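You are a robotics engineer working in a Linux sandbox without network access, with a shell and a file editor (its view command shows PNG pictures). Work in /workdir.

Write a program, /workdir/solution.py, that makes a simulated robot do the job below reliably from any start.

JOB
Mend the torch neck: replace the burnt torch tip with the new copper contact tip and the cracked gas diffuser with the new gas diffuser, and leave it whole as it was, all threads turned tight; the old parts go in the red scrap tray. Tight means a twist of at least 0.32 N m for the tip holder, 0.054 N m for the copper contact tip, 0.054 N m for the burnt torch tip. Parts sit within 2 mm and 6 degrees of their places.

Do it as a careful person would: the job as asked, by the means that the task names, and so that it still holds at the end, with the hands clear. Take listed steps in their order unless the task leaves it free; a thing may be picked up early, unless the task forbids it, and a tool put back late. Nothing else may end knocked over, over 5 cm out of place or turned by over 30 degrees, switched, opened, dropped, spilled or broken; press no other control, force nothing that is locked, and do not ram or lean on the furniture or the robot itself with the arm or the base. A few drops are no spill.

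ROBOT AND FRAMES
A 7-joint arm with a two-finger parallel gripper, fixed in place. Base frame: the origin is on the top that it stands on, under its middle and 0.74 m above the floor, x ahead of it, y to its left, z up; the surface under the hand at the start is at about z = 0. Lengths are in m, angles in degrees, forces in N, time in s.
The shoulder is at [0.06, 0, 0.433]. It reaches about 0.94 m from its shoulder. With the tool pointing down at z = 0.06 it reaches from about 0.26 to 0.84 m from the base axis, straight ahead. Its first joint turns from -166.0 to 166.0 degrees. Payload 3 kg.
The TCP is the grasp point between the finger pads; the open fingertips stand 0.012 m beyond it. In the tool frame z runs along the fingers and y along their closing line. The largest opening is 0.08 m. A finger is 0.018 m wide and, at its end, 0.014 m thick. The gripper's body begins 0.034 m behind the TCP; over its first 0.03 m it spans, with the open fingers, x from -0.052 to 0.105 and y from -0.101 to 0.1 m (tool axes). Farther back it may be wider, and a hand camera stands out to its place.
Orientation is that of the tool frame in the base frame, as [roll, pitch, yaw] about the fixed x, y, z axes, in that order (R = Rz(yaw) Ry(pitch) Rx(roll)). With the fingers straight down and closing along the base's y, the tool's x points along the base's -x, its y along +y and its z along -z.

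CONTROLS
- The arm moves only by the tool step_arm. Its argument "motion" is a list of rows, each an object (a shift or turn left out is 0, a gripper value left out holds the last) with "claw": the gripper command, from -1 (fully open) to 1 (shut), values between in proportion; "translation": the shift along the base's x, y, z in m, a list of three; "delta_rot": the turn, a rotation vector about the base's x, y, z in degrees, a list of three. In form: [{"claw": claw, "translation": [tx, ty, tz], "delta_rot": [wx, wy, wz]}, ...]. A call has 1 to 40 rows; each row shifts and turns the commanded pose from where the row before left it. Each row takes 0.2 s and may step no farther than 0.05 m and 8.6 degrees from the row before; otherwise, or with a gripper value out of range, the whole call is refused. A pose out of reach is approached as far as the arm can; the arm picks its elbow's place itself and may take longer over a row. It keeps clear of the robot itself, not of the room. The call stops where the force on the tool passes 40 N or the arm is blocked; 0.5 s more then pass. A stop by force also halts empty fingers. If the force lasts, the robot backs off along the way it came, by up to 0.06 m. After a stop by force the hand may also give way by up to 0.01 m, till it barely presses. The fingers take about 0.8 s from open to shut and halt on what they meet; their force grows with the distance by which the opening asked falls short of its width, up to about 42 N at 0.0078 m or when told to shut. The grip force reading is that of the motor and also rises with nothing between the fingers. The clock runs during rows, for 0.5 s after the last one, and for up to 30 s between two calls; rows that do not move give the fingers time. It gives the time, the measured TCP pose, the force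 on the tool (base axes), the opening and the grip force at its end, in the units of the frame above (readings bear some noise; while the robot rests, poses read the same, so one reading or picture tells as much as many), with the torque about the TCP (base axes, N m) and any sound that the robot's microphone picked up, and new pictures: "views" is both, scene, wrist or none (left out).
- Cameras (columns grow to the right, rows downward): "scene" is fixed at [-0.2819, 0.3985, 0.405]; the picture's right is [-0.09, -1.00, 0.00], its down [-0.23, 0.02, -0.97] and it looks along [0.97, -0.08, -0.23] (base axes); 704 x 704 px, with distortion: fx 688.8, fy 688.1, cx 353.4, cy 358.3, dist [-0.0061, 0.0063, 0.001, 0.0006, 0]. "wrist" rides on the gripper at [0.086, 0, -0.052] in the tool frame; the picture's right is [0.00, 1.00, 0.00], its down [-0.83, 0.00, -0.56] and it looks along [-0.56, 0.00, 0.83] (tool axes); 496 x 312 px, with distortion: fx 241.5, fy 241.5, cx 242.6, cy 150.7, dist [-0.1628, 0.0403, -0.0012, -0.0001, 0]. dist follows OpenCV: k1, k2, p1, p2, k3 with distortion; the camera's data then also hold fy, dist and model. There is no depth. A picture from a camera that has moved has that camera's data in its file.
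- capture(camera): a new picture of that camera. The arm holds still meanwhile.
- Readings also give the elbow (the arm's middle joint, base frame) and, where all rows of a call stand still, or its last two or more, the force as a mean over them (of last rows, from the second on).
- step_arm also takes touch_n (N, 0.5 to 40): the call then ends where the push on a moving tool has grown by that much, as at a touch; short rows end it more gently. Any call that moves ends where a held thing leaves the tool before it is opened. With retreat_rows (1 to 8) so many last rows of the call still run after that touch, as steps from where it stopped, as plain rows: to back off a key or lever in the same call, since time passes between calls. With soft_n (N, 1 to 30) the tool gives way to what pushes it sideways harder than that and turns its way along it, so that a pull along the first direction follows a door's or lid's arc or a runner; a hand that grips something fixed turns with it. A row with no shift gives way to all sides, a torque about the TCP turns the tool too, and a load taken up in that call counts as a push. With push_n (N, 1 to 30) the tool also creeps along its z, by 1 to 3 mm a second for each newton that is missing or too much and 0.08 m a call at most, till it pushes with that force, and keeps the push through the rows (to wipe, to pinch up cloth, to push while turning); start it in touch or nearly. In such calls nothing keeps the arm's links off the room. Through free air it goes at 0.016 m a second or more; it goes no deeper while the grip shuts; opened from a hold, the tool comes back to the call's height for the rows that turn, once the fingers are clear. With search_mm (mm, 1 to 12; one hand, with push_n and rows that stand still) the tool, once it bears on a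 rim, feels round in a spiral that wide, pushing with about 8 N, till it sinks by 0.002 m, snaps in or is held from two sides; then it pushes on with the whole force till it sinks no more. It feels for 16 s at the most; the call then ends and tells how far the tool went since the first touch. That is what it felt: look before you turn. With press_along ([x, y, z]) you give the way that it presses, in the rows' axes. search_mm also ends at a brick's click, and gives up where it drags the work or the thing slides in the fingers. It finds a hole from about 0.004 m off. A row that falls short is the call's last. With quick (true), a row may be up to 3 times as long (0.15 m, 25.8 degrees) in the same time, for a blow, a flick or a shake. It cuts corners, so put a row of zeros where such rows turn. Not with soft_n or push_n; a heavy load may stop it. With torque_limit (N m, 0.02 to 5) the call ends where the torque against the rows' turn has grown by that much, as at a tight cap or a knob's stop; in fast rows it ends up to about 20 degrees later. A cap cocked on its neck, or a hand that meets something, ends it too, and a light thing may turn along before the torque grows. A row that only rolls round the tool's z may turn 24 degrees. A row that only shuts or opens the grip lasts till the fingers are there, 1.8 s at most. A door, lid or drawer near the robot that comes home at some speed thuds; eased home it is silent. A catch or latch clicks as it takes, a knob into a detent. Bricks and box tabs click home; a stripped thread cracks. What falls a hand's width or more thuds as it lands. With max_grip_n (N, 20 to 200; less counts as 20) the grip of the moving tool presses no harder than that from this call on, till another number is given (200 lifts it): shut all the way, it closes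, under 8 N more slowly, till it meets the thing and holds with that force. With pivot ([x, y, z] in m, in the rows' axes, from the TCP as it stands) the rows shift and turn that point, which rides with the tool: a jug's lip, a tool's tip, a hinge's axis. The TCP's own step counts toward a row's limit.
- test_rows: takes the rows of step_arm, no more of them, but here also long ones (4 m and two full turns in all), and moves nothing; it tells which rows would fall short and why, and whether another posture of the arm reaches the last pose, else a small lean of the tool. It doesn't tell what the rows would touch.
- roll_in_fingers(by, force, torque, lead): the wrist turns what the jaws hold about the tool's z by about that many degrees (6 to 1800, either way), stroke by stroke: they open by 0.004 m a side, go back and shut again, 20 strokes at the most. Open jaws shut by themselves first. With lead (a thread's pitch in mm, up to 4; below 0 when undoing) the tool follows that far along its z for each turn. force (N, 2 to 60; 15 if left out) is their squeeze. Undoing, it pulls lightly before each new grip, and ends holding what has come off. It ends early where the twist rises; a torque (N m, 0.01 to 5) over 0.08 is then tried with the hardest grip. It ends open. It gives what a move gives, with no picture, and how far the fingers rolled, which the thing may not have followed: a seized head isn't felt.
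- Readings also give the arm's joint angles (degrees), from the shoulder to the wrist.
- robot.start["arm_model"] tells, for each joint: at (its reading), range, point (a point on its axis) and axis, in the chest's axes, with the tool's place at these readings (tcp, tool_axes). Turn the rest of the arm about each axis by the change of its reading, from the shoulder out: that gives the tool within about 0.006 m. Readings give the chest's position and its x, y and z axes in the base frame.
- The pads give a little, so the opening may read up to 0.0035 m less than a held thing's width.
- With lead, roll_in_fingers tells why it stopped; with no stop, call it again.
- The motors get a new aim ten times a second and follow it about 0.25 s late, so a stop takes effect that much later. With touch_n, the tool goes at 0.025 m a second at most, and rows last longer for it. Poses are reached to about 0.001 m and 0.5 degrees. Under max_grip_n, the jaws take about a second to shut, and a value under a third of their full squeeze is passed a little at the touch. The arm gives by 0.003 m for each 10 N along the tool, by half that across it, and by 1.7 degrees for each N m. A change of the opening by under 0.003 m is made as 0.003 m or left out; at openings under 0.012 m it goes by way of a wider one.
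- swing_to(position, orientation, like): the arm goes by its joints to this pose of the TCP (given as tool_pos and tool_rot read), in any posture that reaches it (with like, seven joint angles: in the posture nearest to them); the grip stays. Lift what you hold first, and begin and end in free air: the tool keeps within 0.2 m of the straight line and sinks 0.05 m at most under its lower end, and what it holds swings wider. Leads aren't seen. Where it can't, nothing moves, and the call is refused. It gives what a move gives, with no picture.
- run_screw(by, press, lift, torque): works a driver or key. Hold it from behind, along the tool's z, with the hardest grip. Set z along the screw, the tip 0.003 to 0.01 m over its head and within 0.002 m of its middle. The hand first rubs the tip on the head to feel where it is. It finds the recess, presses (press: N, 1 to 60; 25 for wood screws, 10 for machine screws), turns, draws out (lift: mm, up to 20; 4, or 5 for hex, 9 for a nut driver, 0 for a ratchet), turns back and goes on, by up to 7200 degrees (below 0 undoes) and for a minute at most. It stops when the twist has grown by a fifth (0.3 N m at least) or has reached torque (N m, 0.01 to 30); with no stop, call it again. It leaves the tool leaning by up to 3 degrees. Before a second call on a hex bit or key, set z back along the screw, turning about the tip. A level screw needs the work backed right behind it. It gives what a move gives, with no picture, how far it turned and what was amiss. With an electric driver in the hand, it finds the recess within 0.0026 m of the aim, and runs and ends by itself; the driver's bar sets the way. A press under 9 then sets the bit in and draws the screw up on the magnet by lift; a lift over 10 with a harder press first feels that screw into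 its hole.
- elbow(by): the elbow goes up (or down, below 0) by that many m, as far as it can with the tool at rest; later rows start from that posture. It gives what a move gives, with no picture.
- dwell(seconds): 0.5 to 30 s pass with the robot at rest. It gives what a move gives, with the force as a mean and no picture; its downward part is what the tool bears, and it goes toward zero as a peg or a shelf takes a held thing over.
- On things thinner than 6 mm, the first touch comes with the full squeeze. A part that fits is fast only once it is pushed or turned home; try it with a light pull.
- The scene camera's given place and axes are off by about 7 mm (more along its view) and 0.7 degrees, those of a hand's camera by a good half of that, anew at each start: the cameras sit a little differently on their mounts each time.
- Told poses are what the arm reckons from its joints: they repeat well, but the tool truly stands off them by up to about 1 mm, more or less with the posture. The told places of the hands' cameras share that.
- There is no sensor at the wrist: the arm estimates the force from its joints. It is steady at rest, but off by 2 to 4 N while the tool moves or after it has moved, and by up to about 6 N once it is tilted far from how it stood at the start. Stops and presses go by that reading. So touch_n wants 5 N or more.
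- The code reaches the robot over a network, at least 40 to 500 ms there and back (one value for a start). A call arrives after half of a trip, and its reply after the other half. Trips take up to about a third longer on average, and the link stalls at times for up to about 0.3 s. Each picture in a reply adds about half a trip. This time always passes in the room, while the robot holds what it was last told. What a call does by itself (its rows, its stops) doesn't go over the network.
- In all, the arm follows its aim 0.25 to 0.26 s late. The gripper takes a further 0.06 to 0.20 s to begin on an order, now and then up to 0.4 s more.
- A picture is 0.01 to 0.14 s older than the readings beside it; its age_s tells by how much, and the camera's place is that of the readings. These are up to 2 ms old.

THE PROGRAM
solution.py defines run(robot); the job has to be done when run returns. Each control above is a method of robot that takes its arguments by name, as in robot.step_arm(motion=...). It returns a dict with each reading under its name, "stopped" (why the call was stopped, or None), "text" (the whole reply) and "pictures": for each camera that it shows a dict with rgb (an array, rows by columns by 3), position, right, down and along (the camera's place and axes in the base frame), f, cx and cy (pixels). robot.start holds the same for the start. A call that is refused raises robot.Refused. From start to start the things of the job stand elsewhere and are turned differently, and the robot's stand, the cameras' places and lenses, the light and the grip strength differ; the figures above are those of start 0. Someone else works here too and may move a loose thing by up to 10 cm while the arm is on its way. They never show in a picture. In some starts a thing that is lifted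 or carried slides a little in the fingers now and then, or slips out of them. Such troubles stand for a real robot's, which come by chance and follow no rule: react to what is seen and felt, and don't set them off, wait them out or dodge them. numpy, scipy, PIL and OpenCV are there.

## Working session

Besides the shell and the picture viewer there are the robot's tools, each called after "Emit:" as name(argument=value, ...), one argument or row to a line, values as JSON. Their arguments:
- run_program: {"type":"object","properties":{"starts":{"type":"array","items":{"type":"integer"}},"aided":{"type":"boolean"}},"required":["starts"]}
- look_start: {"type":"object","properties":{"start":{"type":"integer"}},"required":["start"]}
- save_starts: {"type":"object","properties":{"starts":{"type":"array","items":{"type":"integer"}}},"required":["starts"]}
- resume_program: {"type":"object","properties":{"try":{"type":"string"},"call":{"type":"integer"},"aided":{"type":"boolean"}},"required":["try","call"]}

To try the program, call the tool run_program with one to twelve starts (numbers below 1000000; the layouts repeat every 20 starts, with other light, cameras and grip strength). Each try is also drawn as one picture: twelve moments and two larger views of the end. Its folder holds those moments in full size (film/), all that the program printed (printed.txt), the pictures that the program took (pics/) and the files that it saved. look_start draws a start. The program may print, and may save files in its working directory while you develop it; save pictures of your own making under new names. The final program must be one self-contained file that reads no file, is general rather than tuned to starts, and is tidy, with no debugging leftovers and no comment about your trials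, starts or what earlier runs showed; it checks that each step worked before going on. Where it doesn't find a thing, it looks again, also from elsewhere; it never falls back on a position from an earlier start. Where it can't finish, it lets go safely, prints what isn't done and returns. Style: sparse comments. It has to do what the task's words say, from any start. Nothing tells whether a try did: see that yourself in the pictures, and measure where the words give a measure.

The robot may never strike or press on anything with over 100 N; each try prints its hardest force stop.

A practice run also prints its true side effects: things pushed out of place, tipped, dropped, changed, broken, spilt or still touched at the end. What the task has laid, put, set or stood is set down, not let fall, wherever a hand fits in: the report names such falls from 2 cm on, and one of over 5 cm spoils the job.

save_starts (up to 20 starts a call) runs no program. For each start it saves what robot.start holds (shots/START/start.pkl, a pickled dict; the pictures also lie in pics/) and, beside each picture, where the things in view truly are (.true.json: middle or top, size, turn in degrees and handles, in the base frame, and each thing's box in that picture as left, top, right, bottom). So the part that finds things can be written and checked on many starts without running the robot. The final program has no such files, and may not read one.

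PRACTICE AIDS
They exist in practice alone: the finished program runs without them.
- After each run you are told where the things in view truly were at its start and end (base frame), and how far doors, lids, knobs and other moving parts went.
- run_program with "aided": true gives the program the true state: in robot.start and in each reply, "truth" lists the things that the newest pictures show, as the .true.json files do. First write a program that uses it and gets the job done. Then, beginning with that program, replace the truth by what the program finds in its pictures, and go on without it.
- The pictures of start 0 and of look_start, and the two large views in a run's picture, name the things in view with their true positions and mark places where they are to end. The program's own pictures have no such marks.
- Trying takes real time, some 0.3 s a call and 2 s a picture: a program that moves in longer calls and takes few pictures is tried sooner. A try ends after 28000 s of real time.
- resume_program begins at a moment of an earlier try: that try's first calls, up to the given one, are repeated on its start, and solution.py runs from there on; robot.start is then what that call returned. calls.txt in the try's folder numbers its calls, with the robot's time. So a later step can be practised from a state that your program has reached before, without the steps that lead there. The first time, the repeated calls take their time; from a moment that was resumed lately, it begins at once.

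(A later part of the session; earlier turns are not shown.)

```bash
cd /workdir; wc -l solution.py; sed -n '/remove_nozzle/,$p' runs/013_start2/log.txt | cut -c1-260
```

```text
1395 solution.py
===== remove_nozzle
  . _from_torch>new>hover>open_to>stay t 55.5 [0.3527, 0.4874, 0.1697] [-179.8, 0.0, 144.1] F [0.3, 1.8, -0.2] w 0.041
  . ozzle>take_from_torch>new>hover>go t 57.4 [0.3542, 0.4947, 0.1659] [-179.7, 0.1, 165.2] F [0.0, 1.1, 1.5] w 0.041
 > hover nozzle off [ 0.    -0.     0.019] along [ 0.  0. -1.] open 0.041 7.3s
  . from_torch>close_on>descend>settle t 58.4 [0.3531, 0.4954, 0.1658] [179.8, 0.2, 165.0] F [0.5, 0.3, 2.0] w 0.041
  . e>take_from_torch>close_on>descend t 60.9 [0.3527, 0.494, 0.126] [-179.7, 0.0, 165.0] F [0.1, 0.1, -0.5] w 0.041
  . from_torch>close_on>descend>settle t 61.8 [0.3532, 0.4946, 0.1261] [-179.6, 0.1, 165.0] F [2.0, 1.7, 0.3] w 0.041
  . e>take_from_torch>close_on>descend t 64.0 [0.3535, 0.4944, 0.1196] [179.5, -0.1, 165.0] F [0.0, 1.4, 0.3] w 0.041
  . take_from_torch>close_on>shut>stay t 65.8 [0.3538, 0.4946, 0.1199] [179.5, -0.1, 165.0] F [1.0, 2.8, 1.1] w 0.027
     TRUE NOZ [0.353, 0.495, 0.101] yaw 45.0 tilt 1
  . remove_nozzle>lift_off t 68.0 [0.3542, 0.494, 0.1296] [179.7, -0.1, 165.0] F [3.3, -1.2, -6.5] w 0.027
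     TRUE NOZ [0.354, 0.494, 0.111] yaw 45.0 tilt 1
  . remove_nozzle>lift_off>move t 71.3 [0.3536, 0.4943, 0.2068] [179.5, -0.1, 165.0] F [1.4, 1.5, -1.3] w 0.027 heard: pop
     TRUE NOZ [0.353, 0.495, 0.188] yaw 45.0 tilt 1
  . nozzle>set_aside>put_down>carry>go t 75.9 [0.435, 0.2741, 0.0935] [179.9, -0.2, -145.2] F [2.9, 2.0, -0.8] w 0.0259
     TRUE NOZ [0.434, 0.274, 0.074] yaw 80.0 tilt 0
  . set_aside>put_down>descend>settle t 76.9 [0.4333, 0.2744, 0.0933] [179.9, -0.3, -145.1] F [1.5, 0.7, -0.7] w 0.0262
     TRUE NOZ [0.433, 0.274, 0.074] yaw 80.0 tilt 0
  . _nozzle>set_aside>put_down>descend t 78.9 [0.433, 0.2745, 0.0679] [-179.9, 0.3, -144.7] F [0.5, -1.3, -1.2] w 0.0259
     TRUE NOZ [0.433, 0.275, 0.049] yaw 80.0 tilt 0
  . set_aside>put_down>descend>settle t 79.9 [0.433, 0.2744, 0.0681] [-179.9, 0.3, -144.7] F [0.4, -1.2, -1.3] w 0.0262
     TRUE NOZ [0.433, 0.274, 0.049] yaw 80.0 tilt 0
  . set_aside>put_down>descend>settle t 80.9 [0.4341, 0.2746, 0.0679] [-179.6, -0.1, -145.2] F [-0.5, 1.2, -1.6] w 0.0259
     TRUE NOZ [0.434, 0.274, 0.049] yaw 80.0 tilt 0
  . set_aside>put_down>descend>settle t 81.8 [0.4332, 0.2753, 0.069] [179.7, 0.1, -145.2] F [0.5, 0.0, -1.2] w 0.0259
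     TRUE NOZ [0.433, 0.275, 0.05] yaw 80.0 tilt 0
  . set_aside>put_down>descend>settle t 82.8 [0.434, 0.2747, 0.068] [179.7, 0.1, -145.2] F [1.4, 0.8, -1.5] w 0.0259
     TRUE NOZ [0.434, 0.275, 0.049] yaw 80.0 tilt 0
  . set_aside>put_down>descend>settle t 83.8 [0.4334, 0.2751, 0.0678] [180.0, -0.1, -144.8] F [1.0, 0.5, -1.3] w 0.0259
     TRUE NOZ [0.433, 0.275, 0.048] yaw 80.0 tilt 0
  . _nozzle>set_aside>put_down>descend t 87.3 [0.4336, 0.2743, 0.0585] [-179.9, -0.1, -144.8] F [0.7, 0.9, 1.9] w 0.0262 stopped in row 12: the force on the tool changed by as much as was asked; the commanded pose now lies on the row's line, as far along as th
     TRUE NOZ [0.433, 0.274, 0.039] yaw 80.0 tilt 0
  . aside>put_down>let_go>open_to>stay t 88.7 [0.4336, 0.2743, 0.0585] [-179.9, -0.1, -144.8] F [1.0, 1.2, 1.4] w 0.041
  . set_aside>put_down>let_go>move t 90.5 [0.4324, 0.2744, 0.1043] [-179.9, -0.1, -144.8] F [1.2, 2.0, 0.6] w 0.041
===== remove_tip
  . remove_tip>feel_top>shut>stay t 92.4 [0.4328, 0.2743, 0.1044] [-179.9, -0.1, -144.8] F [1.5, 0.9, 0.9] w 0.0
  . remove_tip>feel_top>carry>go t 95.3 [0.3533, 0.495, 0.1697] [-179.6, -0.3, -140.2] F [1.5, 0.3, 0.5] w 0.0
  . remove_tip>feel_top>descend t 96.5 [0.3532, 0.4937, 0.1624] [179.5, 0.2, -139.7] F [1.3, 0.9, -0.4] w 0.0
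  . remove_tip>feel_top>descend>settle t 97.4 [0.3534, 0.4951, 0.1623] [179.5, 0.2, -139.7] F [0.4, 0.7, 0.0] w 0.0
  . remove_tip>feel_top>descend>settle t 98.5 [0.3532, 0.4946, 0.1623] [180.0, -0.1, -140.2] F [-1.0, 0.7, -1.4] w 0.0
  . remove_tip>feel_top>descend t 102.0 [0.3535, 0.4949, 0.1509] [180.0, -0.1, -140.2] F [1.2, 1.2, 1.9] w 0.0 stopped in row 14: the force on the tool changed by as much as was asked; the commanded pose now lies on the row's line, as far along as the tool got
  . remove_tip>feel_top>move t 103.2 [0.3528, 0.494, 0.1701] [180.0, -0.1, -140.2] F [0.3, 1.3, -0.4] w 0.0
felt 0.138 0.0008999999999999841
  . _from_torch>new>hover>open_to>stay t 105.9 [0.3529, 0.4941, 0.1698] [180.0, -0.1, -140.2] F [0.4, 1.4, -0.3] w 0.0251
  . e_tip>take_from_torch>new>hover>go t 107.3 [0.353, 0.4945, 0.164] [180.0, 0.2, -134.7] F [0.1, 1.0, 1.8] w 0.0251
 > hover burnt tip off [ 0.    -0.     0.007] along [ 0.  0. -1.] open 0.025 3.8s
  . p>take_from_torch>close_on>descend t 109.5 [0.3538, 0.4948, 0.1322] [180.0, 0.1, -135.3] F [1.7, 1.2, 2.2] w 0.0251
  . from_torch>close_on>descend>settle t 110.5 [0.3538, 0.4946, 0.1323] [180.0, 0.1, -135.3] F [2.0, 1.0, 2.2] w 0.0251
  . from_torch>close_on>descend>settle t 111.5 [0.3537, 0.4947, 0.131] [-180.0, 0.1, -134.8] F [0.4, 0.5, 0.4] w 0.0251
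  . from_torch>close_on>descend>settle t 112.6 [0.3526, 0.4942, 0.1325] [-179.9, -0.4, -134.8] F [2.2, 0.9, 0.1] w 0.0251
  . from_torch>close_on>descend>settle t 113.6 [0.3531, 0.4949, 0.1322] [-180.0, 0.1, -134.8] F [-0.6, 1.7, 2.0] w 0.0251
  . from_torch>close_on>descend>settle t 114.6 [0.3541, 0.4945, 0.1314] [-180.0, 0.1, -134.8] F [1.2, 0.0, 1.1] w 0.0251
  . p>take_from_torch>close_on>descend t 116.6 [0.3536, 0.4946, 0.1264] [180.0, 0.1, -135.3] F [0.0, 1.9, 0.1] w 0.0251
  . take_from_torch>close_on>shut>stay t 118.3 [0.3536, 0.4949, 0.1267] [-179.9, -0.2, -135.3] F [0.0, 2.1, 0.5] w 0.0108
  . remove_tip>roll t 180.3 [0.353, 0.4948, 0.1303] [179.4, -0.4, 45.9] F [-0.1, 1.1, -0.4] w 0.0192 fingers rolled: -900.0 strokes: 6
     TRUE otip [0.353, 0.495, 0.122] yaw -151.0 tilt 0
  . remove_tip>roll t 224.1 [0.3535, 0.4955, 0.1364] [179.6, -0.3, 107.1] F [0.2, 0.9, 0.5] w 0.0111 fingers rolled: -600.0 strokes: 4 stopped: it has come off its thread and is still held
     TRUE otip [0.354, 0.495, 0.129] yaw 92.0 tilt 0
  . remove_tip>shut>stay t 225.7 [0.3533, 0.4955, 0.1367] [179.6, -0.3, 107.1] F [1.7, 0.4, -0.9] w 0.0108
  . remove_tip>move t 227.1 [0.353, 0.4954, 0.149] [179.6, -0.3, 107.1] F [0.1, 0.1, -2.0] w 0.0108
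     TRUE otip [0.353, 0.495, 0.142] yaw 92.0 tilt 0
  . remove_tip>scrap>put_down>carry>go t 230.1 [0.2305, 0.3795, 0.0647] [179.4, -0.4, 67.4] F [1.7, 1.6, 1.3] w 0.0108
     TRUE otip [0.23, 0.379, 0.057] yaw 52.0 tilt 1
  . remove_tip>scrap>put_down>carry>go t 231.9 [0.2308, 0.3797, 0.065] [179.4, -0.4, 67.4] F [0.6, -0.5, -0.4] w 0.0108 out of reach, approached as far as the arm can: row 1
     TRUE otip [0.231, 0.379, 0.057] yaw 52.0 tilt 1
  . remove_tip>scrap>put_down>descend t 233.8 [0.2305, 0.3796, 0.0398] [179.7, -0.3, 67.0] F [0.6, -0.3, -1.2] w 0.0108
     TRUE otip [0.23, 0.379, 0.031] yaw 52.0 tilt 1
  . remove_tip>scrap>put_down>descend t 236.8 [0.231, 0.3799, 0.0316] [179.7, -0.3, 67.1] F [1.7, 0.6, 0.5] w 0.0108 stopped in row 11: the force on the tool changed by as much as was asked; the commanded pose now lies on the row's line, as far along as the to
     TRUE otip [0.231, 0.379, 0.023] yaw 52.0 tilt 1
  . scrap>put_down>let_go>open_to>stay t 238.2 [0.231, 0.3798, 0.0316] [179.7, -0.3, 67.1] F [1.8, 0.7, 0.1] w 0.0259
     TRUE otip [0.231, 0.379, 0.023] yaw 52.0 tilt 0
  . scrap>put_down>let_go>move t 239.6 [0.2307, 0.3787, 0.0588] [179.6, -0.3, 67.1] F [0.8, 0.3, 0.7] w 0.0259
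===== remove_diffuser
  . _from_torch>new>hover>open_to>stay t 241.6 [0.2309, 0.3795, 0.0591] [179.7, -0.3, 67.1] F [2.4, 0.6, 0.5] w 0.0348
  . fuser>take_from_torch>new>hover>go t 244.3 [0.3533, 0.495, 0.1317] [179.9, 0.3, 45.0] F [0.2, 1.7, 3.8] w 0.0348
 > hover cracked diffuser off [ 0.    -0.     0.002] along [ 0.  0. -1.] open 0.035 3.9s
  . r>take_from_torch>close_on>descend t 246.2 [0.3536, 0.4938, 0.1048] [-179.8, -0.3, 44.9] F [0.5, 0.4, 0.3] w 0.0348
  . from_torch>close_on>descend>settle t 247.3 [0.3531, 0.4956, 0.1052] [-179.8, -0.3, 44.9] F [1.1, -0.3, -0.3] w 0.0348
  . from_torch>close_on>descend>settle t 248.2 [0.3537, 0.4943, 0.105] [-179.9, 0.1, 44.9] F [0.3, 0.9, 0.3] w 0.0348
  . from_torch>close_on>descend>settle t 249.3 [0.3532, 0.4945, 0.1041] [-179.9, 0.1, 45.0] F [0.7, 0.4, 0.1] w 0.0348
  . from_torch>close_on>descend>settle t 250.3 [0.3534, 0.4945, 0.1046] [-179.9, 0.1, 44.9] F [0.1, 0.5, -0.1] w 0.0348
  . r>take_from_torch>close_on>descend t 252.4 [0.3533, 0.4947, 0.0982] [179.6, 0.0, 45.0] F [0.8, 1.9, 2.2] w 0.0348
  . take_from_torch>close_on>shut>stay t 254.4 [0.3533, 0.4947, 0.0983] [179.6, 0.0, 45.0] F [0.2, 2.1, 2.1] w 0.0203
  . remove_diffuser>lift_off t 256.5 [0.3536, 0.4944, 0.11] [179.6, 0.0, 44.9] F [0.0, 1.4, 0.4] w 0.0203
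  . remove_diffuser>lift_off>move t 258.1 [0.3533, 0.4947, 0.1298] [179.6, 0.0, 45.0] F [1.3, 1.3, -1.5] w 0.0203
  . e_diffuser>scrap>put_down>carry>go t 261.6 [0.2019, 0.3516, 0.0505] [-179.8, -0.2, 45.0] F [1.0, 0.8, 2.4] w 0.0203
  . ve_diffuser>scrap>put_down>descend t 263.6 [0.2028, 0.3516, 0.025] [-179.8, -0.2, 45.0] F [1.4, 0.1, 0.2] w 0.0203
  . scrap>put_down>descend>settle t 264.6 [0.2025, 0.351, 0.0256] [-180.0, 0.3, 45.0] F [-0.5, 1.4, 0.0] w 0.0203
  . scrap>put_down>descend>settle t 265.5 [0.2028, 0.3518, 0.0256] [-180.0, 0.3, 45.0] F [-0.2, 1.2, -0.2] w 0.0203
  . ve_diffuser>scrap>put_down>descend t 268.5 [0.2024, 0.3521, 0.0162] [179.9, 0.0, 45.0] F [0.4, 0.4, 0.9] w 0.0203 stopped in row 11: the force on the tool changed by as much as was asked; the commanded pose now lies on the row's line, as far along as the t
  . scrap>put_down>let_go>open_to>stay t 270.1 [0.2025, 0.3521, 0.0162] [179.9, 0.0, 45.0] F [0.7, 0.8, 1.0] w 0.0351
     TRUE otip [0.229, 0.381, 0.023] yaw 52.0 tilt 0
     TRUE red scrap tray [0.21, 0.341, 0.015] yaw 45.0 tilt 0
  . scrap>put_down>let_go>move t 271.8 [0.2026, 0.352, 0.0499] [179.9, -0.1, 45.0] F [2.9, 2.2, -0.5] w 0.0351
===== fit_diffuser
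  . _diffuser>take>locate>open_to>stay t 273.4 [0.2026, 0.3516, 0.05] [179.9, 0.0, 45.0] F [1.7, 1.8, 0.2] w 0.0702
  . locate>new>measure>look_at>go t 277.4 [0.4052, 0.5851, 0.0475] [179.8, -15.0, 39.9] F [1.9, 0.1, 0.6] w 0.0702
  look 15 [50, 57, 8, 96, -41, 16, -128]
  . locate>new>measure>look_at>go t 280.1 [0.4202, 0.5984, 0.0569] [-179.9, 15.1, 40.3] F [0.2, 0.9, 0.3] w 0.0702
     TRUE neck insulator [0.353, 0.495, 0.07] yaw 45.0 tilt 0
  look 16 [42, 72, 25, 63, -22, 65, -154]
  . locate>new>measure>look_at>go t 283.9 [0.4076, 0.613, 0.0525] [179.9, -0.1, -20.3] F [1.0, 0.6, -0.5] w 0.0702
  look 17 [51, 62, 11, 81, -16, 39, -91]
 > measure new diffuser True [0.4301 0.6063 0.0087] [0. 0. 1.] end True 13.4s
  . take>new>hover>open_to>stay t 286.8 [0.4075, 0.6131, 0.0526] [179.9, -0.1, -20.1] F [1.1, 0.1, -0.5] w 0.0351
  . fit_diffuser>take>new>hover>go t 288.6 [0.4296, 0.6062, 0.0439] [179.7, -0.1, 0.2] F [0.5, 0.7, 2.3] w 0.0351
 > hover new diffuser off [ 0.    -0.     0.004] along [ 0.  0. -1.] open 0.035 2.8s
  look 18 [47, 65, 14, 78, -21, 40, -111]
 > still_there [-0.0003  0.0001  0.    ] 1.5s
  . fit_diffuser>take>close_on>descend t 291.1 [0.4303, 0.6062, 0.0189] [-179.7, 0.1, 0.1] F [0.1, 2.0, -0.1] w 0.0351
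  . take>close_on>descend>settle t 292.1 [0.4304, 0.6062, 0.0193] [-179.6, 0.1, 0.0] F [0.3, 2.0, -0.1] w 0.0351
  . take>close_on>descend>settle t 293.1 [0.4302, 0.6066, 0.0188] [179.9, -0.1, 0.0] F [0.9, 0.5, -0.1] w 0.0351
  . fit_diffuser>take>close_on>descend t 295.2 [0.4299, 0.6068, 0.0125] [-180.0, -0.1, 0.0] F [1.2, -0.1, 2.6] w 0.0351
  . t_diffuser>take>close_on>shut>stay t 297.2 [0.4299, 0.6068, 0.0128] [-180.0, 0.0, 0.0] F [0.1, 2.7, 1.9] w 0.0203
  . fit_diffuser>take>move t 298.8 [0.4296, 0.6069, 0.0437] [-180.0, 0.0, 0.0] F [0.4, 1.3, 0.1] w 0.0203
     TRUE DIF [0.43, 0.607, 0.04] yaw -55.0 tilt 0
  . fit_diffuser>mount>carry>go t 301.0 [0.4152, 0.5846, 0.1799] [-179.9, -0.2, 0.0] F [-0.1, -0.6, -0.4] w 0.0 heard: thud stopped in row 7: the held thing left the tool; the commanded pose is now the measured one
     TRUE DIF [0.448, 0.645, 0.01] yaw -6.0 tilt 179
```

```bash
cd /workdir && wc -l src/*.py && cat src/a_geom.py
```

```text
  212 src/a_geom.py
  161 src/b_arm.py
  248 src/c_see.py
  160 src/d_hand.py
   40 src/dbg.py
   68 src/e_find.py
  248 src/f_eyes.py
  258 src/g_job.py
 1395 total
"""Mend the torch neck: swap the contact tip and the gas diffuser, then press the nozzle back on."""
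import itertools

import cv2
import numpy as np
from scipy.optimize import least_squares
from scipy.spatial.transform import Rotation

UP = np.array([0.0, 0.0, 1.0])
FINGER_END = 0.012


class Failed(Exception):
    """A step could not be done."""


class Dropped(Exception):
    """The held part left the fingers."""


# ---------------------------------------------------------------- geometry

def norm(v):
    return np.linalg.norm(v, axis=-1)


def unit(v):
    return np.asarray(v, float) / norm(v)[..., None]


def turn(vector):
    return Rotation.from_rotvec(vector, degrees=True).as_matrix()


def turn_between(a, b):
    return Rotation.from_matrix(b @ np.swapaxes(a, -1, -2)).as_rotvec(degrees=True)


def heading(angle):
    a = np.radians(angle)
    return np.stack([np.cos(a), np.sin(a), 0 * a], -1)


def bearing(v):
    return np.degrees(np.arctan2(v[..., 1], v[..., 0]))


def wrap(angle):
    return (angle + 180) % 360 - 180


def at_height(p, z):
    return np.array([p[0], p[1], z])


def grid(*axes):
    return np.array(list(itertools.product(*axes)), float)


def axes_along(z):
    """A frame whose third axis is z."""
    x = unit(np.cross(UP if abs(z[2]) < 0.9 else [0, 1, 0], z))
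    return np.column_stack([x, np.cross(z, x), z])


def tool_axes(yaw, pitch=0.0, roll=0.0):
    """Fingers down with the camera's side toward yaw; pitch raises the camera's side."""
    return turn(yaw * UP) @ turn([180, 0, 0]) @ turn([0, pitch, 0]) @ turn([roll, 0, 0])


def yaw_and_lean(axes):
    side = np.cross(-UP, axes[:, 2])
    lean = side / max(norm(side), 1e-9) * np.degrees(np.arctan2(norm(side), -axes[2, 2]))
    return np.array([bearing((turn(-lean) @ axes)[:, 0]), lean[0], lean[1]])


def from_yaw_and_lean(values):
    values = np.atleast_2d(values)
    lean = np.column_stack([values[:, 1:], np.zeros(len(values))])
    return turn(lean) @ turn(values[:, :1] * UP) @ turn([180, 0, 0])


class Solid:
    """A box (three half sizes) or a cylinder along its third axis (radius, half length)."""

    def __init__(self, centre, half, axes=np.eye(3)):
        self.centre, self.half, self.axes = np.array(centre, float), np.array(half, float), axes
        if len(half) == 3:
            corners = grid(*[(-1, 1)] * 3) * self.half
        else:
            corners = np.vstack([1.04 * half[0] * heading(np.arange(0, 360, 30)) + end * half[1] * UP for end in (-1, 1)])
        self.corners = self.centre + corners @ axes.T
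        self.low, self.high = self.corners.min(0), self.corners.max(0)

    def distance(self, points):
        local = np.abs((points - self.centre) @ self.axes)
        if len(self.half) == 2:
            local = np.stack([np.hypot(local[..., 0], local[..., 1]), local[..., 2]], -1)
        out = local - self.half
        return norm(np.maximum(out, 0)) + np.minimum(out.max(-1), 0)


def post(place, radius, bottom, top):
    return Solid(at_height(place, (bottom + top) / 2), (radius, (top - bottom) / 2))


def clearance(balls, solids, far=0.03):
    """For each set of balls (x, y, z, radius), the least gap to the solids, capped at far."""
    gaps = np.full(balls.shape[:-1], far)
    lowest = balls[..., 2] - balls[..., 3] - far
    for solid in solids:
        near = lowest < solid.high[2]
        some = balls[near]
        reach = some[:, 3:] + far
        close = ((some[:, :2] > solid.low[:2] - reach) & (some[:, :2] < solid.high[:2] + reach)).all(1)
        near[near] = close
        gaps[near] = np.minimum(gaps[near], solid.distance(some[close, :3]) - some[close, 3])
    return gaps.min(-1)


def carried(balls, places, axes):
    """Balls given in the tool's frame, at each of the tool's poses."""
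    centres = places[:, None] + balls[:, :3] @ np.swapaxes(axes, 1, 2)
    return np.concatenate([centres, np.broadcast_to(balls[:, 3:], centres.shape[:2] + (1,))], 2)


def finger_balls(opening):
    slices = [(0.012, 0, 0.014), (0.006, 0, 0.014), (0, 0, 0.014), (-0.008, 0, 0.016),
              (-0.016, 0.002, 0.021), (-0.025, 0.004, 0.027)]
    return np.array([(x, side * (opening / 2 + y), z, 0) for z, inner, outer in slices for side in (-1, 1)
                     for x in np.linspace(-0.009, 0.009, 4) for y in np.linspace(inner, outer, 3)])


def fingers_at(places, axes, openings):
    shut = finger_balls(0.0001)
    balls = carried(shut, places, axes)
    balls[..., :3] += np.sign(shut[:, 1:2]) * (axes[:, :, 1] * np.reshape(openings, (-1, 1)) / 2)[:, None]
    return balls


def hand_balls():
    span = np.linspace(-0.091, 0.091, 19)
    body = [(side * x, y, z, 0.01) for side in (-1, 1) for y in span
            for x, z in ((0.003, -0.044), (0.011, -0.044), (0.014, -0.058), (0.018, -0.074), (0.022, -0.09))]
    box = grid((-0.034, -0.046), (-0.024, -0.012, 0, 0.012, 0.024), (-0.051, -0.065, -0.08, -0.095), (0.007,))
    camera = grid((-0.01, 0, 0.01), (-0.01, 0, 0.01), (-0.022, -0.013, -0.004), (0.008,))
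    camera[:, :3] = camera[:, :3] @ turn([0, -34, 0]).T + [0.086, 0, -0.052]
    bracket = np.linspace([0.035, 0, -0.1, 0.012], [0.085, 0, -0.07, 0.012], 6)
    wrist = [(0, 0, -0.125, 0.05), (0, 0, -0.17, 0.058), (0, 0, -0.21, 0.062), (0, 0, -0.235, 0.055),
             (0, 0.065, -0.125, 0.032), (0, -0.065, -0.125, 0.032)]
    return np.vstack([body, box, camera, bracket, wrist])


HAND = hand_balls()
FOREARM = np.array([(0, -0.01, 0.056), (0, 0.045, 0.062), (0, 0.085, 0.052), (0.05, 0.085, 0.045), (0.1, 0.08, 0.045),
                    (0.14, 0.07, 0.045), (0.18, 0.05, 0.056), (0.22, 0, 0.062), (0.29, 0, 0.062)])
BENCH = Solid((0, 0, -0.5), (3, 3, 0.5))
PEDESTAL = Solid((-0.065, 0, 0.05), (0.235, 0.23, 0.055))


class Kinematics:
    def __init__(self, start):
        model = start["arm_model"]
        chest, origin = np.array(start["chest axes"], float).T, np.array(start["chest position"], float)
        self.rest = np.array(model["at"], float)
        self.low, self.high = np.array(model["range"], float).T
        self.points = np.array(model["point"]) @ chest.T + origin
        self.axes = unit(np.array(model["axis"]) @ chest.T)
        self.tcp = chest @ model["tcp"] + origin
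        self.tool = Rotation.from_matrix(chest @ np.array(model["tool_axes"]).T).as_matrix()
        self.skew = np.cross(np.eye(3), self.axes[:, None])

    def forward(self, joints):
        angles = np.radians(joints - self.rest)[..., None, None]
        turns = np.eye(3) + np.sin(angles) * self.skew + (1 - np.cos(angles)) * (self.skew @ self.skew)
        frame, shift = np.tile(np.eye(3), (len(joints), 1, 1)), np.zeros((len(joints), 3))
        points, axes = np.empty((2, len(joints), 7, 3))
        for i in range(7):
            points[:, i], axes[:, i] = frame @ self.points[i] + shift, frame @ self.axes[i]
            frame = frame @ turns[:, i]
            shift = points[:, i] - frame @ self.points[i]
        return frame @ self.tcp + shift, frame @ self.tool, points, axes

    def solve(self, places, axes, joints, rounds):
        """Least-motion inverse kinematics; also tells the degrees left to the nearest joint limit."""
        for _ in range(rounds):
            tcp, tool, points, hinges = self.forward(joints)
            error = np.hstack([places - tcp, 0.3 * np.radians(turn_between(tool, axes))])
            rates = np.concatenate([np.cross(hinges, tcp[:, None] - points), 0.3 * hinges], 2)
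            square = np.swapaxes(rates, 1, 2) @ rates + 1e-5 * np.eye(6)
            step = np.degrees(rates @ np.linalg.solve(square, error[..., None]))[..., 0]
            joints = joints + step * np.minimum(1, 15 / (np.abs(step).max(1, keepdims=True) + 1e-9))
        return joints, np.where(norm(error) < 0.002, self.room(joints), -np.inf)

    def room(self, joints):
        return np.minimum(np.minimum(joints - self.low, self.high - joints).min(-1), joints[..., 3] - 33)

    def posture(self, places, axes):
        """The plain elbow-up posture for each pose."""
        way = bearing(places - self.points[0])
        seeds = np.tile([0.0, 30, 0, 125, 0, 25, 0], (len(places), 1))
        seeds[:, 0] = way
        middle = (self.low[6] + self.high[6]) / 2
        yaws = np.array([yaw_and_lean(a)[0] for a in axes])
        seeds[:, 6] = middle + wrap(way - yaws + 180 - middle)
        return self.solve(places, axes, seeds, 20)

    def link_balls(self, joints):
        _, _, points, axes = self.forward(joints)
        back, side, radius = FOREARM.T[..., None]
        centres = points[:, None, 4] - back * axes[:, None, 4] + side * axes[:, None, 5]
        return np.concatenate([centres, np.broadcast_to(radius, centres.shape[:2] + (1,))], 2)
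```

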